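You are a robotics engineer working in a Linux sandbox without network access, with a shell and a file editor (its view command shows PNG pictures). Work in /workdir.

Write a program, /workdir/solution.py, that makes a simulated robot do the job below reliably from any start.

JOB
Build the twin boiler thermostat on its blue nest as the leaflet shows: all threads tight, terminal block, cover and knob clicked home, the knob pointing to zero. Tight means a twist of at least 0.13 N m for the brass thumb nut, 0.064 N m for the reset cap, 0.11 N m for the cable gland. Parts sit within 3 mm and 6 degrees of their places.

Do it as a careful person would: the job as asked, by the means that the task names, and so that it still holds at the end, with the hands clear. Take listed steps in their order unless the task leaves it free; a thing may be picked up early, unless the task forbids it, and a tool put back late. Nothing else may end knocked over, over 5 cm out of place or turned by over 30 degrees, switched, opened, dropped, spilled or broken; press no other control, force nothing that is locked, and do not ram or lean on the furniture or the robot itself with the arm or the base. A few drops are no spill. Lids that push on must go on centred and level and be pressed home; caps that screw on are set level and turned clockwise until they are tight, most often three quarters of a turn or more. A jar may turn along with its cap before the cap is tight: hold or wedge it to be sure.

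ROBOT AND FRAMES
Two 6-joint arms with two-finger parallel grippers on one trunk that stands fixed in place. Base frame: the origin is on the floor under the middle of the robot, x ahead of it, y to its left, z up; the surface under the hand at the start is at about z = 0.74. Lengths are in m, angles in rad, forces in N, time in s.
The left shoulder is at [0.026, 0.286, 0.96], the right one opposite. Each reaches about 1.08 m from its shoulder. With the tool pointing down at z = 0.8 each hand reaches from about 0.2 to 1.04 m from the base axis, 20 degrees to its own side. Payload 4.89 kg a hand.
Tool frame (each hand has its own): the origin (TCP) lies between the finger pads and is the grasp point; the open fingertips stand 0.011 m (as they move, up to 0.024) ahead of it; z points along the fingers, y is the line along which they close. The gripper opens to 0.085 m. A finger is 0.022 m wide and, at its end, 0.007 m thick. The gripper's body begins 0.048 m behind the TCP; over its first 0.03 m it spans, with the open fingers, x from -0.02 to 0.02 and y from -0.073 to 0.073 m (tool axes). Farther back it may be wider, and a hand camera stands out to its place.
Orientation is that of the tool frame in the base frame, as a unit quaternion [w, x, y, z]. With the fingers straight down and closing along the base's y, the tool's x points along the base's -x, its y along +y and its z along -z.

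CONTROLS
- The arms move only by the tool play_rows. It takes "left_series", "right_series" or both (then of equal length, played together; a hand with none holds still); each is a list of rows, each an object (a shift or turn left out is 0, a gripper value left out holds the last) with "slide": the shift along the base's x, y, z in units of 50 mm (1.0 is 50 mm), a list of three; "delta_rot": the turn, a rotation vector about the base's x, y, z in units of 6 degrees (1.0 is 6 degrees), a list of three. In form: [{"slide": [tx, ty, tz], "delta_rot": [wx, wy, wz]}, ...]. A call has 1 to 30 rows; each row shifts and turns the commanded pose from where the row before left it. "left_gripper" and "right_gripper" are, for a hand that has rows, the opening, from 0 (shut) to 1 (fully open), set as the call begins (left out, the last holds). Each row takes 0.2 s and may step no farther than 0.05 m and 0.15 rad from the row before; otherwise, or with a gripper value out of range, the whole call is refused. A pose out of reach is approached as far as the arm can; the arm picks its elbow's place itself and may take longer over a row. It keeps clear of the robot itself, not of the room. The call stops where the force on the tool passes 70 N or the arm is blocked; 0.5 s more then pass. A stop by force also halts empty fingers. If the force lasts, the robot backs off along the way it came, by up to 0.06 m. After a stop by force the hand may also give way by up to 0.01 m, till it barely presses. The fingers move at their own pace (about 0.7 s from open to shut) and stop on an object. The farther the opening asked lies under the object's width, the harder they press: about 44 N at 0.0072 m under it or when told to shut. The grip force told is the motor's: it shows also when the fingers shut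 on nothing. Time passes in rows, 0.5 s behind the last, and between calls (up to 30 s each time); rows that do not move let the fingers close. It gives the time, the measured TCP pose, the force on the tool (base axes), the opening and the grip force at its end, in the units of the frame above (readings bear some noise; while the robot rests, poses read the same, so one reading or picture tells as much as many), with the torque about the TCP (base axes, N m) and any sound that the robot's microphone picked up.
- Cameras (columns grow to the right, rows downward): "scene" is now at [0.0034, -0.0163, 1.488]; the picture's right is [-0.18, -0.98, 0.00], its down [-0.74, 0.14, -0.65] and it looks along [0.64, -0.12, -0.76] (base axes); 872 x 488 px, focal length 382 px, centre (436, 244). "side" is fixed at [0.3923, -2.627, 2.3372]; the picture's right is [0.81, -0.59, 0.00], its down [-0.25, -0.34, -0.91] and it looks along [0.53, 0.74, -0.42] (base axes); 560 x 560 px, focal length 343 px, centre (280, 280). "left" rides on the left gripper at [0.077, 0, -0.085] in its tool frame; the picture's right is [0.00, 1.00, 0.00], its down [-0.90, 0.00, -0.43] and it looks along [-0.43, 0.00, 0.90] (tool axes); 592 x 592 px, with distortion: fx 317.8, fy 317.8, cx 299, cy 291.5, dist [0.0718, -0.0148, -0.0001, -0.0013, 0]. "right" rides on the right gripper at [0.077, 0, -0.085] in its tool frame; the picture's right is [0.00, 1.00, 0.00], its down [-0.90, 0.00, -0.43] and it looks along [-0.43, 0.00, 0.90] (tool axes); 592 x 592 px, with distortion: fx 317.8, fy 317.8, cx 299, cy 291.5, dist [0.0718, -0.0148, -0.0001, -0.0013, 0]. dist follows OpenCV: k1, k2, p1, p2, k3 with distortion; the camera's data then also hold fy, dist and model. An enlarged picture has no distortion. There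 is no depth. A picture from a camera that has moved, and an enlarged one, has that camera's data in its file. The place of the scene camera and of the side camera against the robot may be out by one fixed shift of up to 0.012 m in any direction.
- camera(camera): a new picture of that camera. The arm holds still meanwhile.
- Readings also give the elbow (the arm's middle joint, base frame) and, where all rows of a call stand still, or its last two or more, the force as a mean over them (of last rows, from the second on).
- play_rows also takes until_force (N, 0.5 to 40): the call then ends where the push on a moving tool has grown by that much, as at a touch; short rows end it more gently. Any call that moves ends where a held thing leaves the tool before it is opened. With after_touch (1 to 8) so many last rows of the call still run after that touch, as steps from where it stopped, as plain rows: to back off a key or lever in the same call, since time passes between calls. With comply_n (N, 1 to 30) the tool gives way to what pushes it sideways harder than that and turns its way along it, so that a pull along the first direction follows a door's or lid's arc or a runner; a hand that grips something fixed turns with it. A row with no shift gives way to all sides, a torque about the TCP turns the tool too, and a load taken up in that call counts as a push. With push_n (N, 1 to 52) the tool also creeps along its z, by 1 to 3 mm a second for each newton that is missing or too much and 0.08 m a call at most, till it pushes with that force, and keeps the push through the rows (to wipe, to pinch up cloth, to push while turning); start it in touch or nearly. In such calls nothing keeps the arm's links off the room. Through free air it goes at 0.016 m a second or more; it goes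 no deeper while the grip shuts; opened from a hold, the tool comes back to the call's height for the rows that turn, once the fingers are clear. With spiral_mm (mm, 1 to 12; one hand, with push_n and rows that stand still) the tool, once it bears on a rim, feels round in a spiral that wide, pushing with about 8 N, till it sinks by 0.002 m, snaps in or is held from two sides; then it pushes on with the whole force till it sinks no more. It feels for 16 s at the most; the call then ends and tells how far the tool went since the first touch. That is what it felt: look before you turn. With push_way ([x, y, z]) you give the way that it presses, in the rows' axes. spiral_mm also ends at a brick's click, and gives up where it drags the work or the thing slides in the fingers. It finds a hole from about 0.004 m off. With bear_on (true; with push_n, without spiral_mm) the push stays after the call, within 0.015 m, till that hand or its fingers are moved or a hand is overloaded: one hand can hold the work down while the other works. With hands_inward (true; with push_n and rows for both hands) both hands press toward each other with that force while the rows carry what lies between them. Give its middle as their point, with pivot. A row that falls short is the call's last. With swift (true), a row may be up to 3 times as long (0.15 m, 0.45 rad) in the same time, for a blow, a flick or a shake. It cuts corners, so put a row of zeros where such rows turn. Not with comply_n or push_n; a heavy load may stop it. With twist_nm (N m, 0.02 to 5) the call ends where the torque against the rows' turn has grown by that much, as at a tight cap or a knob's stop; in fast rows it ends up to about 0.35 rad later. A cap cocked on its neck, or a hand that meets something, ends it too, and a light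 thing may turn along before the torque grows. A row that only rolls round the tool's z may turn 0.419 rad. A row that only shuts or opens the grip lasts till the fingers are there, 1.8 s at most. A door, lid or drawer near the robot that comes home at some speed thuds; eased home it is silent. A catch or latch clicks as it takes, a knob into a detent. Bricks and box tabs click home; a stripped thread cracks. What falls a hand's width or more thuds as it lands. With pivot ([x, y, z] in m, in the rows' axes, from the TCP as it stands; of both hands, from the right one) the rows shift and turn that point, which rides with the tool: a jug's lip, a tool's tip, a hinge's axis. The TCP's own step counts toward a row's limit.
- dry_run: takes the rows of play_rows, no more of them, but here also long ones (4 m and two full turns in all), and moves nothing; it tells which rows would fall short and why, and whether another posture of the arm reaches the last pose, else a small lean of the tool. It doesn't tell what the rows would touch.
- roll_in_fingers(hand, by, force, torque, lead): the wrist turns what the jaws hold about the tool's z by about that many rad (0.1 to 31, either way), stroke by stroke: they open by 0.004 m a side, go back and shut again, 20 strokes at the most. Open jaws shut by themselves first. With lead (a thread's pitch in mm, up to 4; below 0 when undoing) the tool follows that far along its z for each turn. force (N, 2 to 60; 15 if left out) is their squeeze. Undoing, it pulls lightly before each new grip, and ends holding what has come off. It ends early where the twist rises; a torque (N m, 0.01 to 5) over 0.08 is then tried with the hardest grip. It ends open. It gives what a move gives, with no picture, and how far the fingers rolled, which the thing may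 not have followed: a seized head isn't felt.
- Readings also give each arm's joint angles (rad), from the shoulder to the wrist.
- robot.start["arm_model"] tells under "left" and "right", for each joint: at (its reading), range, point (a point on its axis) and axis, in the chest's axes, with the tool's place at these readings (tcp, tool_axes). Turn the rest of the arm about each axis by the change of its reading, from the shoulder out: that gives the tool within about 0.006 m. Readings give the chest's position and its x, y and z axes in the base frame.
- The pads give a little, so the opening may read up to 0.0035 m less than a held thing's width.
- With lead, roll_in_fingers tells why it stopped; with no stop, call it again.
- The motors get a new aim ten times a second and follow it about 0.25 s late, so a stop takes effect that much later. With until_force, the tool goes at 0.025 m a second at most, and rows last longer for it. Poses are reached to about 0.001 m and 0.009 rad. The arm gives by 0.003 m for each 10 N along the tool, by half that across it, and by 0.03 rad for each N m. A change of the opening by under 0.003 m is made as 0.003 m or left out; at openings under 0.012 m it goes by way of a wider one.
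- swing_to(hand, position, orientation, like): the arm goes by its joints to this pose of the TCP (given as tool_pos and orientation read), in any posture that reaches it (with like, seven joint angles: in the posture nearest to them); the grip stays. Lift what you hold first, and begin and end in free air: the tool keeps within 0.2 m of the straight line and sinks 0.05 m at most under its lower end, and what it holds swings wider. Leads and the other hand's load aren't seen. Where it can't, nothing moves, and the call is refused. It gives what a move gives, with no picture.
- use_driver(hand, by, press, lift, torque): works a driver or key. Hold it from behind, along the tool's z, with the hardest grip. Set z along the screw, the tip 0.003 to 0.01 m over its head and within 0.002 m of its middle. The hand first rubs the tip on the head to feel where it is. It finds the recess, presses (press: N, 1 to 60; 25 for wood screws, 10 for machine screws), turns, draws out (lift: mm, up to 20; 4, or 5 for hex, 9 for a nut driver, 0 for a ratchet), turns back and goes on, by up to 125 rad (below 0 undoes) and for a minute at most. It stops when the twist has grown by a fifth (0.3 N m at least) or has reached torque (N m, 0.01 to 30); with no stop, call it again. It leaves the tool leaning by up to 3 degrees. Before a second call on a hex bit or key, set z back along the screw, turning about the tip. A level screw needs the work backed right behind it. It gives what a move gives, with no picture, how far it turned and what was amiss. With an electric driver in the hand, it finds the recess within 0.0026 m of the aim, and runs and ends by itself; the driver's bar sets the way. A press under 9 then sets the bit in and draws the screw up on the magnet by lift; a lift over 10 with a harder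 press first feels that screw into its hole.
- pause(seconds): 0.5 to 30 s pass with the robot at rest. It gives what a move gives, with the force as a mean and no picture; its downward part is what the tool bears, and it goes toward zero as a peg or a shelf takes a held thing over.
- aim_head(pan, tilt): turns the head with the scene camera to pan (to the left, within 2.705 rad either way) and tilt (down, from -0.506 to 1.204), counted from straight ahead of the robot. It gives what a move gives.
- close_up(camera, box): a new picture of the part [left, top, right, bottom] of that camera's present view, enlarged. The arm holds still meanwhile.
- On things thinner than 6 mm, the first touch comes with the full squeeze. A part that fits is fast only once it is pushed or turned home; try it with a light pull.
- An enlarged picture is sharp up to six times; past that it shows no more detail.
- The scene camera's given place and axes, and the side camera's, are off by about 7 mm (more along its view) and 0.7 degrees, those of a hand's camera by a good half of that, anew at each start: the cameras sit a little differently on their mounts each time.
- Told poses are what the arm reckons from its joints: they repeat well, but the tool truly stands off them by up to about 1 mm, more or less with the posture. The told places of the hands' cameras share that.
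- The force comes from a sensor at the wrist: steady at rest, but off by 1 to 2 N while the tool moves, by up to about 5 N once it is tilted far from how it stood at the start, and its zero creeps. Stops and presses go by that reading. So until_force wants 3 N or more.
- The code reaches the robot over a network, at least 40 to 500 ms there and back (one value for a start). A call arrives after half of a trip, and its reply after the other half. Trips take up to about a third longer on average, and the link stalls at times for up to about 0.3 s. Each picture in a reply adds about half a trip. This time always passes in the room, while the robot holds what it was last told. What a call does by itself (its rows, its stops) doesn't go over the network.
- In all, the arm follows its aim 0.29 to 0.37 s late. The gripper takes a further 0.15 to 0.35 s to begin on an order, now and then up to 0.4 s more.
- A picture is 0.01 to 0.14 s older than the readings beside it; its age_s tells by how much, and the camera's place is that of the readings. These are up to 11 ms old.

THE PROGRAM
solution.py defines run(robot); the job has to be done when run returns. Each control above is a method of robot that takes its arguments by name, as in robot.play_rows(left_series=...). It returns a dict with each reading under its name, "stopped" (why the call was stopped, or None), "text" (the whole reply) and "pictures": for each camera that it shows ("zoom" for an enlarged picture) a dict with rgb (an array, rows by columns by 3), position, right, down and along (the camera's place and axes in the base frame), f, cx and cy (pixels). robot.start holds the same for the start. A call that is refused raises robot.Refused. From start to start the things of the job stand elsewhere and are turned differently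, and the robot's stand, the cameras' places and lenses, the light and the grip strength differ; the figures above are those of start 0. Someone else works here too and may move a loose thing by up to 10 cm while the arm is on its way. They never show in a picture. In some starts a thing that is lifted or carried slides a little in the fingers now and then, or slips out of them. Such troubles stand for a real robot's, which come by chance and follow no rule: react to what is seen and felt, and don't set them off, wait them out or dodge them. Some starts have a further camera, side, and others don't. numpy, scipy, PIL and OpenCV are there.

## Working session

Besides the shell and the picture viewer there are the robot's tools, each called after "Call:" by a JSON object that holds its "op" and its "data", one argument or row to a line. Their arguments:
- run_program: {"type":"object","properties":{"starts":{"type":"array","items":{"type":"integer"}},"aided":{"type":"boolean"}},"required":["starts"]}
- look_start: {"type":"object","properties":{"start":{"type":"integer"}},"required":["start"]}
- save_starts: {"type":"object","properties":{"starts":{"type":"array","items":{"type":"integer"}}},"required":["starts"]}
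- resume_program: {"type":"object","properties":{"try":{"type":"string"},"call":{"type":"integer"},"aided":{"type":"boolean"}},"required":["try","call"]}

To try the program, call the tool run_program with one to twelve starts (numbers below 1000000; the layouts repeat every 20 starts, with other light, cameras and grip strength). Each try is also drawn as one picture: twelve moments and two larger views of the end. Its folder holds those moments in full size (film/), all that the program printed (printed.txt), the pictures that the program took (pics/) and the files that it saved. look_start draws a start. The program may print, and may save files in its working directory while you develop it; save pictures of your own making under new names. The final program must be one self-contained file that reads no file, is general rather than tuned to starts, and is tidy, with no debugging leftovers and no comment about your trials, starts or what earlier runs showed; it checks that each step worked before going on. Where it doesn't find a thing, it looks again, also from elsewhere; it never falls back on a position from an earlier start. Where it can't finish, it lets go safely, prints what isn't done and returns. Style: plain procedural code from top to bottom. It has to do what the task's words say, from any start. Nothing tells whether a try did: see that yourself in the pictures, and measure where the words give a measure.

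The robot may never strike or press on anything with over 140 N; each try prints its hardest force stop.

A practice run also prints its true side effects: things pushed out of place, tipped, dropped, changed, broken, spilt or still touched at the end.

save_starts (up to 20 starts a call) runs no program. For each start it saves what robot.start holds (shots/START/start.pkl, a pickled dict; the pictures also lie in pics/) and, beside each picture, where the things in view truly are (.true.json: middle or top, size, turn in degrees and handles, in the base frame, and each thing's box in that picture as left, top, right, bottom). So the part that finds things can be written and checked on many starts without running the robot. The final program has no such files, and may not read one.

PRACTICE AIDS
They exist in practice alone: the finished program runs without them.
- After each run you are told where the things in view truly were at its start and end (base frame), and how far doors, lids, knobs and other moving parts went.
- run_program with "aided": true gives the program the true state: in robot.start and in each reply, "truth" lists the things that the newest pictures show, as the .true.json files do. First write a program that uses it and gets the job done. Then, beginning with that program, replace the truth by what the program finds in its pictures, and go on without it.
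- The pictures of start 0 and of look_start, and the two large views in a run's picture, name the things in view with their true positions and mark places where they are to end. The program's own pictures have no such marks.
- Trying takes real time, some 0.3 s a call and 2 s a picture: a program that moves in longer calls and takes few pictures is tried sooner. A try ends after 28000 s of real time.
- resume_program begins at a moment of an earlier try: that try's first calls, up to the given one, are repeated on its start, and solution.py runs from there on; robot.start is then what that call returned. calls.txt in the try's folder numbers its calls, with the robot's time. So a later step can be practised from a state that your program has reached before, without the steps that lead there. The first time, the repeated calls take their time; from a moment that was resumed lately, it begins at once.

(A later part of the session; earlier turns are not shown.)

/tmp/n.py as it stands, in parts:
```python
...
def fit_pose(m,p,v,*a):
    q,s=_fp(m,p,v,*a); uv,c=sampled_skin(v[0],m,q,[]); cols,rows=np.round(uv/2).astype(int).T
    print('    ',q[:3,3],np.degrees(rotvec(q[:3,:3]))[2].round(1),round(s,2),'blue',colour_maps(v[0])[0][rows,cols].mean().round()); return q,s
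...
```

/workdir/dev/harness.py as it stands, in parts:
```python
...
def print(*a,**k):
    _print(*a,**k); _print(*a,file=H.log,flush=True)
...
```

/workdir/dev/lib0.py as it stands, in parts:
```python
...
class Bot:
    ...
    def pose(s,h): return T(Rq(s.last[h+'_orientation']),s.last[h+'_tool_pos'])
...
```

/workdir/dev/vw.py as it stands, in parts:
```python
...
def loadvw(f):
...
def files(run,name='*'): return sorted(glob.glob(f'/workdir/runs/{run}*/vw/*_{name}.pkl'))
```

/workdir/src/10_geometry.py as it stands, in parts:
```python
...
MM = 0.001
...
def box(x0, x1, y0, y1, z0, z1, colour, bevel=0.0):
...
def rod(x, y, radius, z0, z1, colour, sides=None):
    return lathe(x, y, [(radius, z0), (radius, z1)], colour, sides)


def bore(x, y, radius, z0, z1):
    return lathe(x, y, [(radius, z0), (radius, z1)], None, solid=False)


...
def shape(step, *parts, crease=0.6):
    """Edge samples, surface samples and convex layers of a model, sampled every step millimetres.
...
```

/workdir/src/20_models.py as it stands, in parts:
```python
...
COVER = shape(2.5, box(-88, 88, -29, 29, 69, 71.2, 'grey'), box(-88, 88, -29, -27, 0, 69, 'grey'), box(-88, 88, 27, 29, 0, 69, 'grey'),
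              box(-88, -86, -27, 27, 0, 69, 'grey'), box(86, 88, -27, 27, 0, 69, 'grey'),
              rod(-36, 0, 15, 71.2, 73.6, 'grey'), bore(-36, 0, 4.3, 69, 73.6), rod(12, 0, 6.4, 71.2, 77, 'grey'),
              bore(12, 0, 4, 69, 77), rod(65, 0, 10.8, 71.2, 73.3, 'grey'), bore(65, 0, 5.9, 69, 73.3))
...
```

View /workdir/view/s.jpg

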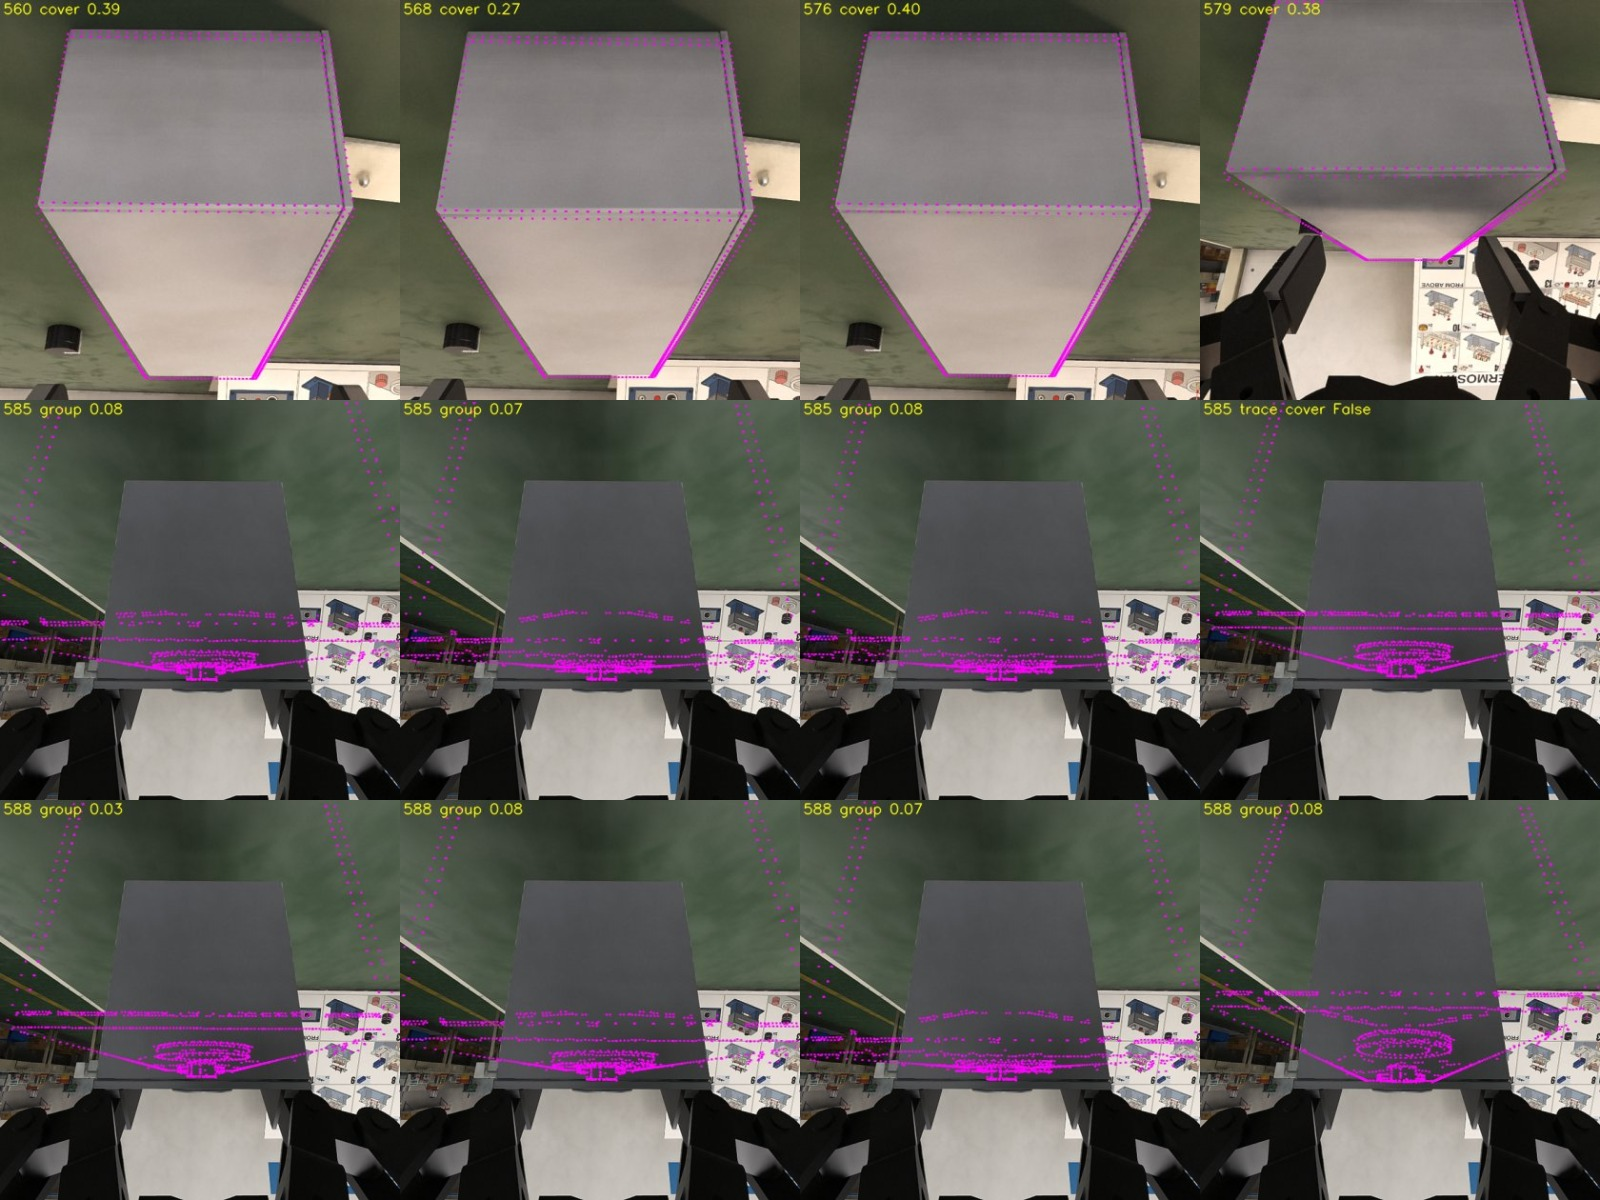

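```bash
cd /workdir; sed -n 60,225p src/10_geometry.py; cat src/20_models.py
```

```text
def aligning(a, b):
    """The least rotation that takes direction a to direction b."""
    axis = np.cross(a, b)
    if np.linalg.norm(axis) < 1e-9:
        axis = np.cross(a, [0.6, 0.8, 0.0]) if abs(unit(a)[2]) > 0.5 else np.cross(a, UP)
    return turn(unit(axis) * angle(a, b))


# ---------------------------------------------------------------- shapes
# A shape is a union of stacks; a stack is a pile of convex polygons (given in mm).


def stack(rings, colour, solid=True):
    return SimpleNamespace(rings=np.array(rings, float) * MM, colour=colour, solid=solid)


def box(x0, x1, y0, y1, z0, z1, colour, bevel=0.0):
    def ring(z, inset):
        a, b, c, d = x0 + inset, x1 - inset, y0 + inset, y1 - inset
        if not bevel:
            return [(a, c, z), (b, c, z), (b, d, z), (a, d, z)]
        e = bevel - 0.6 * inset
        return [(a, c + e, z), (a + e, c, z), (b - e, c, z), (b, c + e, z),
                (b, d - e, z), (b - e, d, z), (a + e, d, z), (a, d - e, z)]
    levels = [(z0, bevel), (z0 + bevel, 0), (z1 - bevel, 0), (z1, bevel)] if bevel else [(z0, 0), (z1, 0)]
    return stack([ring(*level) for level in levels], colour)


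def lathe(x, y, profile, colour, sides=None, solid=True):
    """A turned body from (radius, height) pairs; with sides, a prism with its corners at that radius."""
    n = sides or (12 if max(r for r, _ in profile) < 4.9 else 24)
    grow = 1.0 if sides else 1.0 + (np.pi / n) ** 2 / 4
    steps = np.arange(n) * 2 * np.pi / n
    return stack([[(x + grow * r * np.cos(a), y + grow * r * np.sin(a), z) for a in steps] for r, z in profile],
                 colour, solid)


def rod(x, y, radius, z0, z1, colour, sides=None):
    return lathe(x, y, [(radius, z0), (radius, z1)], colour, sides)


def bore(x, y, radius, z0, z1):
    return lathe(x, y, [(radius, z0), (radius, z1)], None, solid=False)


def stack_normals(rings):
    following = np.roll(rings, -1, axis=1)
    return unit(np.cross(following[1:] - rings[:-1], rings[1:] - following[:-1]))


def stack_edges(part):
    """Ends of each edge and the normals of the two faces that meet in it."""
    rings, sides = part.rings, stack_normals(part.rings) * (1 if part.solid else -1)
    cap = np.tile(UP, (1, rings.shape[1], 1))
    faces = np.concatenate([-cap, sides, cap])
    edges = np.stack([rings, np.roll(rings, -1, axis=1), faces[:-1], faces[1:]], axis=2).reshape(-1, 4, 3)
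    if not part.solid:
        return edges
    ribs = np.stack([rings[:-1], rings[1:], np.roll(sides, 1, axis=1), sides], axis=2).reshape(-1, 4, 3)
    return np.concatenate([edges, ribs])


def stack_slabs(part):
    """The stack's convex layers as (bounding planes, corners, colour)."""
    slabs = []
    for low, high, normals in zip(part.rings, part.rings[1:], stack_normals(part.rings)):
        if high[0, 2] - low[0, 2] > 0.05 * MM:
            planes = np.tile([0.0, 0.0, 1.0, -high[0, 2]], (26, 1))
            planes[1] = [0.0, 0.0, -1.0, low[0, 2]]
            planes[2:2 + len(low)] = np.column_stack([normals, -np.sum(normals * low, axis=1)])
            slabs.append((planes, np.concatenate([low, high]), part.colour))
    return slabs


def stack_skin(part, step, rng):
    """Points strewn evenly over the stack's surface, with their normals."""
    rings = np.concatenate([np.broadcast_to(part.rings[:1].mean(axis=1), part.rings[:1].shape), part.rings,
                            np.broadcast_to(part.rings[-1:].mean(axis=1), part.rings[:1].shape)])
    following = np.roll(rings, -1, axis=1)
    corners = np.concatenate([np.stack([rings[:-1], following[:-1], following[1:]], axis=2),
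                              np.stack([rings[:-1], following[1:], rings[1:]], axis=2)]).reshape(-1, 3, 3)
    normals = np.cross(corners[:, 1] - corners[:, 0], corners[:, 2] - corners[:, 0])
    area = np.cumsum(np.linalg.norm(normals, axis=1) / 2)
    count = int(area[-1] / step ** 2) + 1
    chosen = np.searchsorted(area, (np.arange(count) + 0.5) * area[-1] / count)
    return np.einsum('nk,nkj->nj', rng.dirichlet([1, 1, 1], count), corners[chosen]), unit(normals[chosen])


def shape(step, *parts, crease=0.6):
    """Edge samples, surface samples and convex layers of a model, sampled every step millimetres.
    An edge counts as sharp where the cosine between its faces' normals is under crease."""
    step *= MM
    edges = np.concatenate([stack_edges(part) for part in parts])
    length = np.linalg.norm(edges[:, 1] - edges[:, 0], axis=1)
    count = np.ceil(length / step + 1e-6).astype(int)
    index = np.repeat(np.arange(len(edges)), count)
    share = np.concatenate([(np.arange(n) + 0.5) / n for n in count])[:, None]
    planes, slabs, paints = zip(*[slab for part in parts if part.solid for slab in stack_slabs(part)])
    corners = np.concatenate(slabs)
    model = SimpleNamespace(
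        step=step, index=index, share=share, low=corners.min(axis=0), high=corners.max(axis=0),
        points=edges[index, 0] * (1 - share) + edges[index, 1] * share,
        tangents=unit(edges[index, 1] - edges[index, 0]), faces=edges[index, 2:], weights=(length / count / step)[index],
        sharp=np.sum(edges[index, 2] * edges[index, 3], axis=1) < crease,
        planes=np.array(planes), slabs=slabs, paints=paints, corners=corners, templates={},
        centres=np.array([c.mean(axis=0) for c in slabs]),
        radii=np.array([np.linalg.norm(c - c.mean(axis=0), axis=1).max() for c in slabs]))
    model.middle = (model.low + model.high) / 2
    model.radius = np.linalg.norm(corners - model.middle, axis=1).max()
    rng = np.random.default_rng(0)
    skins = [(*stack_skin(part, step, rng), part.colour) for part in parts if part.solid]
    skin, normals = np.concatenate([s[0] for s in skins]), np.concatenate([s[1] for s in skins])
    colours = np.concatenate([[s[2]] * len(s[0]) for s in skins])
    keep = clearance(model, skin + 0.2 * MM * normals, MM) > 0
    for part in parts:
        if not part.solid:
            low, high = part.rings[0].mean(axis=0), part.rings[-1].mean(axis=0)
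            wide = np.linalg.norm(part.rings[0, 0] - low)
            keep &= (np.linalg.norm(skin[:, :2] - low[:2], axis=1) > wide) | (skin[:, 2] < low[2] - 0.1 * MM) \
                | (skin[:, 2] > high[2] + 0.1 * MM)
    model.skin, model.normals, model.colours = skin[keep], normals[keep], colours[keep]
    model.cloud = np.concatenate([model.skin, model.points[model.sharp]])
    return model


def resting_sides(model):
    """The directions, in a model's frame, that can point up when it lies on a flat top."""
    planes, middle = ConvexHull(model.corners).equations, model.skin.mean(axis=0)
    feet = middle - (planes[:, :3] @ middle + planes[:, 3])[:, None] * planes[:, :3]
    return -planes[(feet @ planes[:, :3].T + planes[:, 3]).max(axis=1) < 0.02 * MM, :3]


def squared_distances(a, b):
    return np.sum(a * a, axis=1)[:, None] - 2 * a @ b.T + np.sum(b * b, axis=1)


def clearance(model, points, limit):
    """Distance of each point from the model, negative inside, at most limit."""
    result = np.full(len(points), limit, float)
    near = np.flatnonzero(np.all((points > model.low - limit) & (points < model.high + limit), axis=1))
    for some in np.array_split(near, len(near) // 2000 + 1):
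        i, s = np.nonzero(squared_distances(points[some], model.centres) < (model.radii + limit) ** 2)
        planes = model.planes[s]
        depth = np.einsum('nkj,nj->nk', planes[..., :3], points[some[i]]) + planes[..., 3]
        np.minimum.at(result, some[i], depth.max(axis=1))
    return result


def hidden(model, points, eye, shrink=0.3 * MM):
    """Which points the model hides from the eye; all in the model's frame."""
    way = points - eye
    far = np.linalg.norm(way, axis=1)
    way /= far[:, None]
    centres = model.centres - eye
    along = way @ centres.T
    i, s = np.nonzero((np.sum(centres ** 2, axis=1) - along ** 2 < model.radii ** 2)
                      & (along - model.radii < far[:, None]))
    outside = (model.planes[..., :3] @ eye + model.planes[..., 3] + shrink)[s]
    slope = np.einsum('nkj,nj->nk', model.planes[s, :, :3], way[i]) + 1e-12
    crossing = -outside / slope
    enter = np.where(slope < 0, crossing, 0).max(axis=1)
    leave = np.where(slope > 0, crossing, far[i, None]).min(axis=1)
    result = np.zeros(len(points), bool)
    result[i[enter < np.minimum(leave, far[i])]] = True
    return result


# ---------------------------------------------------------------- fixtures and parts, in millimetres


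def peg(x, y, radius, z0, z1, colour):
    return lathe(x, y, [(radius, z0), (radius, z1 - radius), (radius / 2, z1)], colour)


def bolts(z, *places):
    return [part for x, y in places for part in (rod(x, y, 5, z, z + 0.8, 'steel'), rod(x, y, 3.9, z + 0.8, z + 3.6, 'steel'))]


def wedge(depth, height):
    return stack([[(-212, y, z), (212, y, z), (212, depth - y, z), (-212, depth - y, z)]
                  for y, z in ((0, 0), (0.53 * height, height))], 'paper')


def rest_block(inner, outer):
    return shape(2, box(-inner, inner, -7, 7, 0, 2.5, 'cream'), *bolts(2.5, (8 - inner, 0), (inner - 8, 0)),
                 *[box(a, b, -18, 18, 0, 10, 'cream', 0.8) for a, b in ((-outer, -inner), (inner, outer))])


NEST = shape(2.5, box(-108.1, 108.1, -38.5, 38.5, 0, 8.2, 'blue', 0.8), box(-85.9, -62.1, -25.8, 25.8, 7, 72, 'blue', 0.8),
             box(38.1, 81.8, -25.8, 25.8, 7, 72, 'blue', 0.8), peg(-76, 17, 2.45, 72, 81, 'steel'),
             peg(50, -18, 2.45, 72, 81, 'steel'), *bolts(8, (-100, -28), (-100, 28), (100, -28), (100, 28)))
RACK = shape(2.5, box(-70, 70, -20.1, 20.1, 60.3, 72, 'cream'), bore(-35, 0, 4.8, 60.3, 72), bore(35, 0, 4.8, 60.3, 72),
             box(-70, -62, -20.1, 20.1, 0, 60.3, 'cream'), box(62, 70, -20.1, 20.1, 0, 60.3, 'cream'),
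             box(-84, -70, -9, 9, 0, 2.6, 'steel'), box(70, 84, -9, 9, 0, 2.6, 'steel'), *bolts(2.6, (-78, 0), (78, 0)))
PIN_CUPS = shape(2, box(-18.2, 18.2, -50.2, 50.2, 0, 2.5, 'cream'), *[rod(0, y, 8.85, 2.5, 25, 'cream') for y in (-25, 25)],
                 *[bore(0, y, 2.85, 10, 25) for y in (-25, 25)], *bolts(2.5, (0, -43), (0, 43)))
GLAND_RING = shape(1.5, box(-13.2, 13.2, -26.2, 26.2, 0, 2.3, 'cream'), rod(0, 0, 10.8, 2.3, 10.7, 'cream'),
                   bore(0, 0, 6.1, 2.3, 10.7), *bolts(2.3, (0, -19), (0, 19)))
SPRING_PEGS = shape(2, box(-50.2, 50.2, -14.2, 14.2, 0, 2.8, 'cream'), *[peg(x, 0, 1.8, 2.8, 9.5, 'steel') for x in (-25, 25)],
                    *bolts(2.8, (-42, 0), (42, 0)))
LEAFLET = shape(6, wedge(280, 262))
LEAFLET_FOOT = shape(4, wedge(40, 25), box(-240, 240, -25, 30, -1, 0, 'bench'))
LEAFLET_ROOM = shape(12, box(-230, 290, 200, 300, 0, 130, 'paper'), box(-230, 290, 250, 400, 0, 300, 'paper'))
BACK_PANEL = shape(12, box(-640, 640, 485, 500, 0, 700, 'cream'))
BENCH_FRONT = -0.21
WHOLE_BENCH = np.array([-0.62, BENCH_FRONT]), np.array([0.62, 0.4])
FIXTURES = {'nest': (NEST, at()), 'rack': (RACK, at(-235, 80)), 'pin cups': (PIN_CUPS, at(-385, -50)),
            'gland ring': (GLAND_RING, at(325, -125)), 'spring pegs': (SPRING_PEGS, at(215, -30)),
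            'bridge rest': (rest_block(36, 44), at(10, -125)), 'chassis rest': (rest_block(56, 64), at(-235, -125))}

SWITCHES, POSTS = (-36, 12), (-72, 48)
CHASSIS = shape(
    2, box(-88, 88, -29, 29, 0, 4, 'steel'), bore(-76, 17, 2.7, 0, 4), bore(50, -18, 2.7, 0, 4),
    *[part for x in SWITCHES for part in (rod(x, 0, 9.4, 4, 7, 'steel'), bore(x, 0, 6.2, 6.8, 7))],
    *[rod(x + dx, y, 3.1, 4, 19.5, 'steel') for x in SWITCHES for dx in (-16, 16) for y in (-18, 18)],
    *[peg(x + dx, 18, 1.9, 19.5, 33.8, 'steel') for x in SWITCHES for dx in (-16, 16)],
    *[part for x in POSTS for part in (rod(x, 0, 3.85, 4, 54.2, 'steel'), peg(x, 0, 2.5, 54.2, 66, 'brass'))],
    *[box(x - 0.8, x + 0.8, -15, 15, 4, 5, 'steel') for x in (61.4, 80.6)],
    *[box(x - 5, x + 5, y - 1.2, y + 1.2, 4, 8.5, 'steel') for x in (-64, 64) for y in (-24.8, 24.8)],
    *[box(x - 1.2, x + 1.2, -8, 8, 4, 8.5, 'steel') for x in (-83.8, 83.8)])
SENSOR = shape(1.5, lathe(0, 0, [(1.5, -0.2), (3.25, 2.1), (3.25, 38.8), (1.15, 42.7), (1.15, 58.6)], 'copper'),
               lathe(0, 0, [(2.4, 58.6), (4, 61.1), (4, 65.5)], 'brass'), lathe(0, 0, [(17, 65.5), (18, 66.5), (18, 72.6), (17, 73.6)], 'steel'),
               lathe(0, 0, [(13.5, 73.6), (12, 73.9)], 'steel'), rod(0, 0, 3.8, 73.9, 75.7, 'steel'), crease=0.75)
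DECK = shape(1.5, box(-22, 22, -24, 24, 0, 10, 'cream'), bore(0, 0, 2.9, 0, 10),
             *[part for s in (-1, 1) for part in (bore(16 * s, 18, 2.3, 0, 10), rod(16 * s, 0, 3.5, 10, 18.2, 'cream'),
                                                  box(11 * s - 3, 11 * s + 3, -22, -11, 10, 10.8, 'brass'),
                                                  rod(11 * s, -16.5, 2.5, 10.8, 11.4, 'dark'))],
             peg(-16, 0, 1.93, 18.2, 26, 'steel'), peg(16, 0, 1.93, 18.2, 31, 'green'))
PIN = shape(0.8, lathe(0, 0, [(1.2, 0), (2.45, 1.9), (2.45, 13.1)], 'red'), rod(0, 0, 5.8, 13.1, 20.8, 'red'))
BLADE = shape(1, box(-22, 22, -8.5, 8.5, 0, 1.3, 'copper'), box(-22, 22, -8.5, -7.1, 1.3, 8.2, 'copper'),
              box(-22, 22, 7.1, 8.5, 1.3, 8.2, 'copper'), rod(0, 0, 2.7, 1.3, 2.6, 'steel'),
              bore(-16, 0, 2.8, 0, 1.3), bore(16, 0, 2.8, 0, 1.3))
SPRING = shape(0.8, rod(0, 0, 4.8, 0, 13.3, 'green'), bore(0, 0, 3.65, 0, 13.3))
TERMINAL = shape(1.2, box(-8, 8, -20, 20, 0, 15.6, 'blue', 1), *[rod(0, y, 3.3, 15.6, 16.2, 'dark') for y in (-15, -5, 5, 15)])
BRIDGE = shape(1.5, box(-70, 70, -15.6, 15.6, 0, 2.2, 'steel'), bore(-60, 0, 2.95, 0, 2.2), bore(60, 0, 2.95, 0, 2.2),
               box(-40, 40, -15.6, -13.6, 2.2, 8.3, 'steel'), box(-40, 40, 13.6, 15.6, 2.2, 8.3, 'steel'),
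               rod(-24, 0, 5.85, 2.2, 7.8, 'brass', 6), peg(-24, 0, 2.9, 7.8, 37, 'brass'),
               rod(24, 0, 5.85, 2.2, 7.8, 'steel', 6), peg(24, 0, 2.85, 7.8, 30, 'red'))
NUT = shape(1, lathe(0, 0, [(8.7, 0), (9.9, 2), (9.9, 9), (9.5, 10.5)], 'brass'), bore(0, 0, 2.87, 0, 10.5))
COVER = shape(2.5, box(-88, 88, -29, 29, 69, 71.2, 'grey'), box(-88, 88, -29, -27, 0, 69, 'grey'), box(-88, 88, 27, 29, 0, 69, 'grey'),
              box(-88, -86, -27, 27, 0, 69, 'grey'), box(86, 88, -27, 27, 0, 69, 'grey'),
              rod(-36, 0, 15, 71.2, 73.6, 'grey'), bore(-36, 0, 4.3, 69, 73.6), rod(12, 0, 6.4, 71.2, 77, 'grey'),
              bore(12, 0, 4, 69, 77), rod(65, 0, 10.8, 71.2, 73.3, 'grey'), bore(65, 0, 5.9, 69, 73.3))
GLAND = shape(1, lathe(0, 0, [(4.4, 0), (5.4, 1.5), (5.4, 6)], 'white'), rod(0, 0, 12.6, 6, 11, 'white', 6),
              rod(0, 0, 8.9, 11, 14, 'white'), lathe(0, 0, [(11.4, 14), (11.4, 24.3), (8.5, 29.1)], 'white'),
              bore(0, 0, 4.4, 24.3, 29.1))
CAP = shape(1, rod(0, 0, 10.4, 0, 15.4, 'red'))
BEZEL = shape(1.2, rod(0, 0, 22, 0, 7.2, 'steel'), bore(0, 0, 15.5, 0, 7.2))
KNOB = shape(1.2, rod(0, 0, 14.15, 0, 20.9, 'dark'), box(1.9, 15, -1.3, 1.3, 20.7, 21.4, 'white'),
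             box(13.5, 15, -1.3, 1.3, 1, 20.7, 'white'))
```

```bash
cd /workdir; export OMP_NUM_THREADS=1 OPENBLAS_NUM_THREADS=1; cat dev/vw.py; cat src/30_edges.py | sed -n 40,165p
```

```text
exec(open('/workdir/dev/env.py').read())
def model_of(n): return KINDS[n].model if n in KINDS else FIXTURES[n][0] if n in FIXTURES else {'leaflet':LEAFLET,'panel':BACK_PANEL,'room':LEAFLET_ROOM}[n]
def loadvw(f):
    d=pickle.load(open(f,'rb')); MOUNT_ERROR.update(d['mount']); CREAM.update(d['cream']); set_nest(d['nest']); cell.table=d['nest'][2,3]
    def dec(x,gap=0):
        if isinstance(x,dict) and x.get('view'):
            v=SimpleNamespace(**x); v.rgb=cv2.imdecode(x['png'],1)[...,::-1].copy(); v.cache={}; v.whole=None; v.blockers=dec(x['blockers'],x['gap'])
            if np.allclose(v.told,CAMERA_MOUNT): v.told=CAMERA_MOUNT
            return v
        if isinstance(x,tuple) and x[0]=='model': return gripper_shape(round(gap),6) if x[1]=='gripper' else model_of(x[1])
        if isinstance(x,list): return [dec(y,gap) for y in x]
        return x
    out=SimpleNamespace(**{k:dec(v) for k,v in d.items()}); out.name=f.split('_')[-1][:-4]; out.n=int(os.path.basename(f)[:4]); out.f=f
    return out
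def files(run,name='*'): return sorted(glob.glob(f'/workdir/runs/{run}*/vw/*_{name}.pkl'))
    right, bottom = (uv.max(axis=(0, 1)) + 3 * blur + 4).astype(int)
    return lookup(gradients(view.rgb[top:bottom, left:right], blur), uv - (left, top))


def screened(view, model, pose, points, others):
    """Which of the model's points are hidden by itself, by the gripper or by the other things."""
    eye, world, result = eye_pose(view)[:3, 3], apply(pose, points), np.zeros(len(points), bool)
    middle = apply(pose, model.middle) - eye
    for other, place in [(model, pose), *view.blockers, *others]:
        centre = place[:3, :3] @ other.middle + place[:3, 3] - eye
        apart = centre - middle * min(max(centre @ middle / (middle @ middle), 0), 1)
        if apart @ apart < (other.radius + model.radius) ** 2 and not result.all():
            back = inverse(place)
            result[~result] = hidden(other, apply(back, world[~result]), apply(back, eye))
    return result


def unblocked(view, model, pose, points, others):
    """Which of the model's points lie in the picture and are hidden by nothing."""
    seen = inside(view, pixels(view, apply(inverse(eye_pose(view)) @ pose, points)))
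    seen[seen] = ~screened(view, model, pose, points[seen], others)
    return seen


def facing_edges(model, eye):
    """The edge samples that are an outline or a sharp crease as seen from the eye (in the model's frame)."""
    front = np.einsum('nkj,nj->nk', model.faces, eye - model.points) > 0
    return np.flatnonzero((front[:, 0] != front[:, 1]) | (model.sharp & front[:, 0]))


def edge_normals(view, local, points, tangents):
    uv = pixels(view, apply(local, points))
    along = (pixels(view, apply(local, points + 0.1 * MM * tangents)) - uv) / (0.1 * MM)
    return uv, unit(along[:, ::-1] * [1, -1]), np.linalg.norm(along, axis=1)


def match_edges(view, model, pose, reach, others=()):
    """For each visible edge sample, the picture's edges that lie within reach across it."""
    local = inverse(eye_pose(view)) @ pose
    chosen = facing_edges(model, inverse(local)[:3, 3])
    full = model.weights[chosen].sum()
    chosen = chosen[unblocked(view, model, pose, model.points[chosen], others)]
    if len(chosen) < 8:
        return None
    points = model.points[chosen]
    uv, normals, stretch = edge_normals(view, local, points, model.tangents[chosen])
    scale = view.f / apply(local, model.middle)[2]
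    step = max(reach * scale / 12, 0.4)
    offsets = np.arange(-13, 14) * step
    tensor = gradients_at(view, 0.8 if step < 0.9 else 1.5 if step < 2 else 3.0, uv[:, None] + offsets[None, :, None] * normals[:, None])
    across = tensor[..., 0] * (normals[:, :1] ** 2 - normals[:, 1:] ** 2) + tensor[..., 1] * 2 * normals[:, :1] * normals[:, 1:]
    profile = np.sqrt(np.maximum(1.8 * across - 0.8 * tensor[..., 2], 0))
    before, middle, after = profile[:, :-2], profile[:, 1:-1], profile[:, 2:]
    peaks = np.where((middle >= before) & (middle > after), middle, 0)
    places = offsets[1:-1] + step * np.clip(0.5 * (after - before) / np.maximum(2 * middle - before - after, 1e-6), -0.5, 0.5)
    best = np.argsort(-peaks, axis=1)[:, :4]
    peaks = np.take_along_axis(peaks, best, axis=1)
    return SimpleNamespace(
        view=view, chosen=chosen, full=full, points=points, normals=normals, scale=scale,
        targets=np.sum(uv * normals, axis=1)[:, None] + np.take_along_axis(places, best, axis=1),
        strength=peaks ** 2 / (peaks ** 2 + 12.0 ** 2) * (0.5 + 0.5 * peaks / (peaks[:, :1] + 1e-6)),
        weights=model.weights[chosen] * np.minimum(stretch / scale, 1))


def across_edges(match, local):
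    return np.sum(pixels(match.view, apply(local, match.points)) * match.normals, axis=1)


def assign(match, now, width):
    """Soft assignment of samples to picture edges: the pull on each (m) and how far it is to be trusted."""
    off = (match.targets - now[:, None]) / match.scale
    liking = match.strength * np.exp(-0.5 * (off / max(width, 0.8 / match.scale)) ** 2)
    total = liking.sum(axis=1)
    return (liking * off).sum(axis=1) / (total + 1e-9), match.weights * total / (total + 0.25), liking.max(axis=1)


def solve(matches, locate, x, spread, width):
    """Gauss-Newton on x, where locate(x, match) is the model's pose in that match's camera and x is about zero +- spread."""
    now = [across_edges(m, locate(x, m)) for m in matches]
    slopes = [np.column_stack([across_edges(m, locate(x + 1e-5 * e, m)) - base for e in np.eye(len(x))]) / (1e-5 * m.scale)
              for m, base in zip(matches, now)]
    change = np.zeros(len(x))
    for share in (1.0, 0.8, 0.65, 0.5, 0.5):
        lhs, rhs = np.diag(1 / spread ** 2), -(x + change) / spread ** 2
        for match, base, slope in zip(matches, now, slopes):
            pull, trust, _ = assign(match, base + slope @ change * match.scale, width * share)
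            trust = trust * min(0.25, 40 / match.weights.sum()) / max(0.25 * MM, width * share, 1 / match.scale) ** 2
            lhs += slope.T @ (slope * trust[:, None])
            rhs += slope.T @ (pull * trust)
        change += np.linalg.solve(lhs, rhs)
    return x + change


def edge_score(matches, locate, width=0.4 * MM):
    """The share of the visible edges that the pictures bear out."""
    found = sum(m.weights @ assign(m, across_edges(m, locate(m)), width)[2] for m in matches)
    return found / max(sum(m.weights.sum() for m in matches), 0.3 * matches[0].full)


def fit_group(things, pivot, views, reach, spread, others=()):
    """The motion that brings rigidly joined things onto the pictures' edges, and how well they then agree.
    spread holds the doubt in their given poses, along and about the pivot's axes."""
    spread, x, tails = np.asarray(spread, float), np.zeros(6), [inverse(pivot) @ pose for _, pose in things]

    def locate(values, match):
        return match.head @ twist(values) @ match.tail

    while True:
        moved, matches = [(model, pivot @ twist(x) @ tail) for (model, _), tail in zip(things, tails)], []
        for view, (i, (model, pose)) in product(views, enumerate(moved)):
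            match = match_edges(view, model, pose, reach, [*others, *moved[:i], *moved[i + 1:]])
            if match:
                match.head, match.tail = inverse(eye_pose(view)) @ pivot, tails[i]
                matches.append(match)
        if not matches:
            return np.eye(4), 0.0
        x = solve(matches, locate, x, spread, reach / 2.2)
        if reach < 0.8 * MM:
            return pivot @ twist(x) @ inverse(pivot), edge_score(matches, lambda m: locate(x, m))
        reach /= 2


def fit_pose(model, pose, views, reach, spread, others=()):
    """A pose refined on the pictures' edges, and how well they bear it out."""
    motion, score = fit_group([(model, pose)], frame(pos=apply(pose, model.middle)), views, reach, spread, others)
    return motion @ pose, score
```

```bash
cd /workdir; export OMP_NUM_THREADS=1 OPENBLAS_NUM_THREADS=1; cat > /tmp/cov.py <<'EOF'
exec(open('/workdir/dev/vw.py').read())
rest=[rod(-36, 0, 15, 71.2, 73.6, 'grey'), bore(-36, 0, 4.3, 69, 73.6), rod(12, 0, 6.4, 71.2, 77, 'grey'), bore(12, 0, 4, 69, 77), rod(65, 0, 10.8, 71.2, 73.3, 'grey'), bore(65, 0, 5.9, 69, 73.3)]
def mk(e,top):
    return shape(2.5, box(-88, 88, -29, 29, 69, 71.2, 'grey'), *[box(-88+e,88-e,*sorted((s*27,s*29)),0,69,'grey') for s in(-1,1)], *[box(*sorted((s*86,s*88)),-29+e,29-e,0,69,'grey') for s in (-1,1)],*rest)
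def unseam(m,lid):
    import copy; m=copy.copy(m); m.templates={}
    p=np.abs(m.points)/MM
    seam=((p[:,0]>87.9)&(np.abs(p[:,1]-27)<.1)&(np.abs(m.tangents[:,2])>.9))
    if lid: seam|=(np.abs(p[:,2]-69)<.1)&((p[:,0]>87.9)|(p[:,1]>28.9))
    m.weights=m.weights*~seam; return m
M={'old':COVER,'notch':mk(.5,0),'noseam':unseam(COVER,0),'nolid':unseam(COVER,1)}
R=[]
for run in ('016_start56','016_start57','016_start59','016_start60','016_start61','016_start62','016_start63','015_start44','015_start45'):
    last=-1
    for f in files(run,'cover'):
        n=int(os.path.basename(f)[:4])
        if n==last: continue
        last=n; d=loadvw(f)
        if d.ride: continue
        flat=abs(d.pose[2,:3]).max()>.9999
        sp=[.003,.003,.0001,.002,.002,.08]
        s=[fit_pose(m,d.pose,d.views,3*MM,sp,[tuple(o) for o in d.others])[1] for m in M.values()]; R.append(s)
        if s[0]<.45: print(run,n,len(d.views),np.round(s,2))
R=np.array(R); print(len(R),np.percentile(R,[0,10,50,90],axis=0))
EOF
python3 /tmp/cov.py | tail -40
```

```text
016_start56 560 1 [0.39 0.39 0.43 0.29]
016_start56 568 1 [0.27 0.39 0.32 0.3 ]
016_start56 576 1 [0.4  0.4  0.44 0.29]
016_start56 579 1 [0.38 0.3  0.38 0.28]
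016_start56 598 1 [0.41 0.41 0.45 0.56]
016_start57 579 1 [0.43 0.57 0.54 0.58]
016_start59 579 1 [0.44 0.55 0.57 0.58]
016_start61 614 1 [0.41 0.51 0.56 0.51]
016_start61 633 1 [0.44 0.44 0.49 0.58]
016_start62 722 1 [0.42 0.57 0.53 0.57]
016_start62 736 1 [0.39 0.57 0.56 0.61]
016_start63 747 1 [0.4  0.6  0.61 0.65]
016_start63 802 1 [0.39 0.43 0.47 0.46]
016_start63 828 1 [0.43 0.42 0.47 0.58]
015_start44 533 1 [0.43 0.58 0.64 0.65]
015_start44 551 1 [0.45 0.53 0.56 0.6 ]
015_start44 565 1 [0.34 0.48 0.46 0.42]
015_start45 645 1 [0.42 0.51 0.52 0.59]
98 [[0.272 0.304 0.318 0.276]
 [0.417 0.464 0.506 0.524]
 [0.613 0.645 0.677 0.676]
 [0.758 0.764 0.766 0.773]]
```

```bash
cd /workdir; sed -n '/CHECKPOINT call 53 /,/CHECKPOINT call 11[0-9]/p' runs/016_start57/log.txt | grep -v -e "pic e" -e "      fit" | cut -c1-260 | head -46; echo; sed -n '/\[1[0-9][0-9] t2[0-9][0-9].*sensor/,/PRACTICE DROP deck/p' runs/016_start63/printed.txt | grep -v -e '^left_' -e "travel failed" | cut -c1-170 | head -50
```

```text
CHECKPOINT call 53 t 108.80
  [53 t109 r337] chassis [-208.   -2.   41.] up[ 0.05 -0.13  0.99] right w42 z7.4 12>7 way0.3 to SEAT 4s
    #54 144.1 play_rows {'right_series': 20, 'right_gripper': 0.567} -> [-193.15  -24.29  104.8 ] F[-0.2  0.   0.3] Tz-0.010 gap48.4 g0 e[-1.94 -0.46  0.12][ 0.16  0.02 -0.23] 
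    #56 146.7 play_rows {'right_series': 1} -> [-194.68  -20.77   85.34] F[-0.1  0.3  1. ] Tz0.000 gap48.4 g0 e[-2.02  0.86 -0.08][ 0.17 -0.15 -0.33] 
    #57 149.0 play_rows {'right_series': 7, 'until_force': 6.0} -> [-194.78  -13.97   51.64] F[-0.1  0.3  1.3] Tz0.000 gap48.4 g0 e[-2.51  0.42  0.21][ 0.07 -0.22  0.03] 
    #59 151.4 play_rows {'right_series': 4, 'until_force': 6.0} -> [-196.02  -10.27   36.49] F[-0.1  0.1  0.7] Tz-0.010 gap48.4 g0 e[-2.2   0.42  0.04][ 0.07 -0.28  0.01] 
    #60 153.5 play_rows {'right_series': 1, 'right_gripper': 0.0} -> [-195.92  -10.27   36.59] F[-0.2  0.3  0.9] Tz-0.030 gap42.4 g52 e[-2.2   0.32  0.14][ 0.12 -0.13  0.02] 
    #62 156.6 play_rows {'right_series': 9} -> [-168.8  -116.09   68.92] F[-0.1  0.5  0.4] Tz-0.020 gap24.8 g1 e[ 3.51  1.66 -2.15][ 0.34 -0.03 -0.06]! {'stopped': 'stopped in row 9 (right hand): the held thing left the tool; the commanded pose is now the', 's
    [62 t157 r368] TAKE FAILED chassis held
    [62 t157 r368] SET ASIDE chassis gap24.8
    #63 157.8 play_rows {'right_series': 1, 'right_gripper': 0.0} -> [-168.9  -115.89   69.22] F[-0.3  0.   0.5] Tz0.010 gap0.0 g42 e[0.2 0.1 0.3][-0.05  0.1  -0.  ] 
    #64 159.7 play_rows {'right_series': 1, 'right_gripper': 0.567} -> [-168.9  -115.89   69.12] F[-0.1  0.   0.5] Tz0.000 gap48.0 g0 e[0.2 0.1 0.2][-0.05  0.1  -0.  ] 
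    #65 162.0 play_rows {'right_series': 7} -> [-165.   -130.    137.22] F[0.5 0.  0.5] Tz-0.010 gap48.0 g0 e[ 0.29  0.22 -0.13][-0.05  0.1  -0.  ] 
    [65 t162 r371] LOOK FOR chassis [-180. -107.   74.] up[ 0.05 -0.12  0.99] tumbled
    #66 165.8 play_rows {'right_series': 13, 'right_gripper': 1.0} -> [-309.08 -205.47  165.96] F[-0.1  0.3  1.3] Tz0.010 gap84.8 g0 e[-0.17  0.29  0.33][ 0.12  0.06 -0.05] 
    #68 172.2 play_rows {'right_series': 25, 'right_gripper': 1.0} -> [-50.69  -9.68 165.76] F[-0.6  0.  -0.5] Tz-0.080 gap84.8 g0 e[0.09 0.47 0.32][ 0.27 -0.01 -0.02] 
    #70 175.7 play_rows {'right_series': 10, 'right_gripper': 1.0} -> [ -22.43 -189.17  147.25] F[-0.2  0.   1.1] Tz-0.030 gap84.8 g0 e[-0.65  0.29  0.27][-0.07  0.16 -0.24] 
      search chassis 2s e0.67 c0.90 [-192.  -46.   33.] up[ 0. -0.  1.]
      search chassis anyhow 8s e0.67 c0.90 [-192.  -46.   33.] up[ 0. -0.  1.]
    [71 t176 r393] -> [-192.  -46.   33.] up[-0.  0.  1.]
CHECKPOINT call 71 t 175.70
  [71 t176 r393] chassis [-192.  -46.   33.] up[-0.  0.  1.] right w42 z6.5 0>0 way1.0 to SEAT 0s
    #72 191.8 play_rows {'right_series': 23, 'right_gripper': 0.567} -> [-182.87  -53.49   98.46] F[ 0.1  0.  -0.1] Tz0.000 gap48.0 g0 e[-0.46  0.64  0.23][-0.07  0.2  -0.03] 
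    #74 193.6 play_rows {'right_series': 1} -> [-181.15  -53.67   78.55] F[ 0.3 -0.1  0.1] Tz-0.010 gap48.0 g0 e[-0.51  0.16  0.11][-0.05  0.28  0.2 ] 
    #75 195.9 play_rows {'right_series': 7, 'until_force': 6.0} -> [-181.95  -53.57   43.25] F[0.2 0.2 0.4] Tz0.010 gap48.0 g0 e[-0.45  0.47 -0.3 ][-0.04 -0.16 -0.08] 
    #77 198.2 play_rows {'right_series': 4, 'until_force': 6.0} -> [-181.72  -54.     28.64] F[ 0.1 -0.1  0.4] Tz0.000 gap48.0 g0 e[-0.69  0.4  -0.32][ 0.12 -0.12 -0.31] 
    #78 200.4 play_rows {'right_series': 1, 'right_gripper': 0.0} -> [-181.82  -54.     28.94] F[ 0.6 -0.1  0.1] Tz-0.010 gap42.4 g52 e[-0.69  0.5  -0.02][ 0.02 -0.17  0.05] 
    #80 203.4 play_rows {'right_series': 7} -> [-181.48  -53.22   98.84] F[0.3 0.1 0.1] Tz0.000 gap32.0 g0 e[-0.19  0.3  -0.02][ 0.07 -0.28  0.05]! {'stopped': 'stopped in row 7 (right hand): the held thing left the tool; the commanded pose is now the', 'stopp
    [80 t203 r425] TAKE FAILED chassis held
    [80 t203 r425] SET ASIDE chassis gap32.0
    #81 204.5 play_rows {'right_series': 1, 'right_gripper': 0.0} -> [-181.48  -53.22   98.64] F[ 0.3 -0.1  0.4] Tz-0.010 gap0.0 g39 e[ 0.   0.  -0.2][0. 0. 0.] 
    #82 206.2 play_rows {'right_series': 1, 'right_gripper': 0.567} -> [-181.48  -53.22   98.64] F[0.1 0.1 0.1] Tz-0.010 gap48.8 g0 e[ 0.   0.  -0.2][0. 0. 0.] 
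    #83 208.5 play_rows {'right_series': 7} -> [-181.68  -53.22  168.94] F[ 0.  -0.1  0.1] Tz-0.010 gap48.8 g0 e[0.17 0.33 0.1 ][0. 0. 0.] 
    [83 t208 r430] LOOK FOR chassis [-191.  -46.  103.] up[ 0. -0.  1.] tumbled
    #84 213.5 play_rows {'right_series': 19} -> [ 569.79 -300.34  359.94] F[0.2 0.3 0.2] Tz0.000 gap48.8 g0 e[0.01 0.12 0.04][ 0.    0.05 -0.  ] 
    #85 217.2 play_rows {'left_series': 13, 'left_gripper': 1.0} -> [-376.95    7.26  196.56] F[-1.7  0.  -2. ] Tz0.190 gap85.2 g0 e[-1.42 -0.43 -0.63][-0.27  0.02 -0.15] 
    #87 221.4 play_rows {'left_series': 13, 'left_gripper': 1.0} -> [-186.98   10.96  191.57] F[-0.2 -0.7 -0.1] Tz-0.070 gap85.2 g0 e[-1.46 -0.47  0.04][-0.   -0.    0.01] 
    #89 225.3 play_rows {'left_series': 13, 'left_gripper': 1.0} -> [ -5.29 -99.   197.31] F[ 0.7 -1.1  1.1] Tz0.100 gap85.2 g0 e[-1.33 -0.39  0.15][ 0.29 -0.06 -0.1 ] 
    #91 228.7 play_rows {'left_series': 10, 'left_gripper': 1.0} -> [-166.29 -189.38  180.82] F[ 0.4 -0.1  0.9] Tz0.030 gap85.2 g0 e[-0.63 -0.25 -0.21][ 0.06 -0.01 -0.21] 
      search chassis 2s e0.60 c0.94 [-192.  -49.   33.] up[ 0. -0.  1.]
      search chassis anyhow 9s e0.60 c0.94 [-192.  -49.   33.] up[ 0. -0.  1.]
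    [92 t229 r467] -> [-192.  -49.   33.] up[ 0. -0.  1.]
CHECKPOINT call 92 t 228.70
  [92 t229 r467] chassis [-192.  -49.   33.] up[ 0. -0.  1.] left w42 z6.5 0>0 way1.0 to SEAT 0s
    #93 247.8 play_rows {'left_series': 29, 'left_gripper': 0.567} -> [-183.29  -56.76   99.19] F[-0.2 -0.2  0.3] Tz0.000 gap48.4 g0 e[-1.16  0.12  0.33][-0.37  0.16 -0.13] 
    #95 249.6 play_rows {'left_series': 1} -> [-182.42  -56.27   78.31] F[0.  0.  0.2] Tz0.020 gap48.4 g0 e[-1.12 -0.17 -0.04][-0.33  0.05 -0.15] 

  [116 t220 r491] sensor [-188.  -38.   11.] up[ 0.97 -0.05  0.23] right w36 z67.4 2>1 way1.0 to [ 130. -130.   12.] up[0.97 0.   0.23] 3s
    [125 t238 r508] TAKE FAILED sensor held
    [125 t238 r508] SET ASIDE sensor gap0.0
    [128 t242 r512] LOOK FOR sensor [-187.  -40.   58.] up[ 0.97 -0.04  0.22] tumbled
      search sensor 1s e0.42 c0.51 [-200.  -33.   11.] up[ 0.97 -0.02  0.23]
      search sensor anyhow 4s e0.41 c0.52 [-200.  -33.   11.] up[ 0.95 -0.21  0.23]
      search spring 0s None
      search spring 0s None
      stock: blade was [-302.  211.    4.] up[ 0.01 -0.03  1.  ] now [-301.  211.    4.] up[ 0. -0.  1.]
      stock: spring was [ -9. 191.   7.] up[0.   0.01 1.  ] now False
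      search sensor 1s e0.38 c0.56 [-200.  -34.   12.] up[ 0.98 -0.05  0.2 ]
      search sensor anyhow 3s e0.38 c0.56 [-200.  -34.   12.] up[0.9  0.39 0.19]
      search spring 2s e0.49 c0.92 [ -9. 191.   7.] up[-0.03  0.01  1.  ]
      stock: blade was [-301.  211.    4.] up[ 0. -0.  1.] now [-302.  211.    4.] up[0. 0. 1.]
      search sensor 3s e0.41 c0.56 [-200.  -33.   11.] up[ 0.96 -0.13  0.24]
      search sensor anyhow 9s e0.41 c0.56 [-200.  -33.   11.] up[ 0.96 -0.12  0.24]
    [194 t369 r673] -> [-200.  -33.   11.] up[ 0.97 -0.02  0.22]
  [194 t369 r677] sensor [-200.  -33.   11.] up[ 0.97 -0.02  0.22] right w36 z67.4 2>1 way1.0 to [ 130. -130.   12.] up[0.97 0.   0.23] 4s
  [213 t415 r726] sensor [ 131. -132.   11.] up[ 0.98 -0.02  0.22] right w36 z70.7 32>45 way1.0 to rack 3s
    [223 t436 r746] PRACTICE DROP sensor [-132.   33.  133.] up[ 0.15 -0.3   0.94]
    [225 t439 r750] PUT FAILED sensor held
    [225 t439 r750] SET ASIDE sensor gap0.0
    [228 t444 r753] LOOK FOR sensor [-132.   33.  134.] up[ 0.15 -0.3   0.94] tumbled
      search sensor 1s e0.50 c0.49 [-116.   66.   11.] up[ 0.97 -0.03  0.22]
      search sensor anyhow 6s e0.49 c0.50 [-116.   66.   11.] up[ 0.83 -0.5   0.22]
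    [234 t458 r776] -> [-116.   66.   11.] up[ 0.97 -0.03  0.22]
  [234 t458 r780] sensor [-116.   66.   11.] up[ 0.97 -0.03  0.22] right w36 z70.9 47>30 way1.0 to rack 4s
  [255 t502 r832] sensor [-199.   80.   44.] up[-0.  0.  1.] right w36 z67.1 0>0 way1.0 to SEAT 1s
      insert sensor True h[-0.33] off[ 0.18 -0.67] calls1
  [276 t532 r886] deck [ 28. -86.  16.] up[0. 0. 1.] right w48 z8.7 30>30 way1.0 to [400.  20.  16.] up[0. 0. 1.] 13s
  [295 t573 r925] deck [400.  20.  16.] up[-0. -0.  1.] right w48 z2.0 0>0 way1.0 to SEAT 0s
      in hand deck True scores [] pads[ 0.06 -0.02  3.31] r[-0.21 -0.55  0.11] n1047 gap48.0
      insert deck True h[0.05] off[ 0.21 -0.05] calls1
  [316 t602 r965] deck [-123.  145.   15.] up[0. 0. 1.] right w48 z2.0 0>0 way1.0 to SEAT 1s
    [326 t620 r988] PRACTICE DROP deck [-14.  37. 159.] up[0.01 0.01 1.  ]
```

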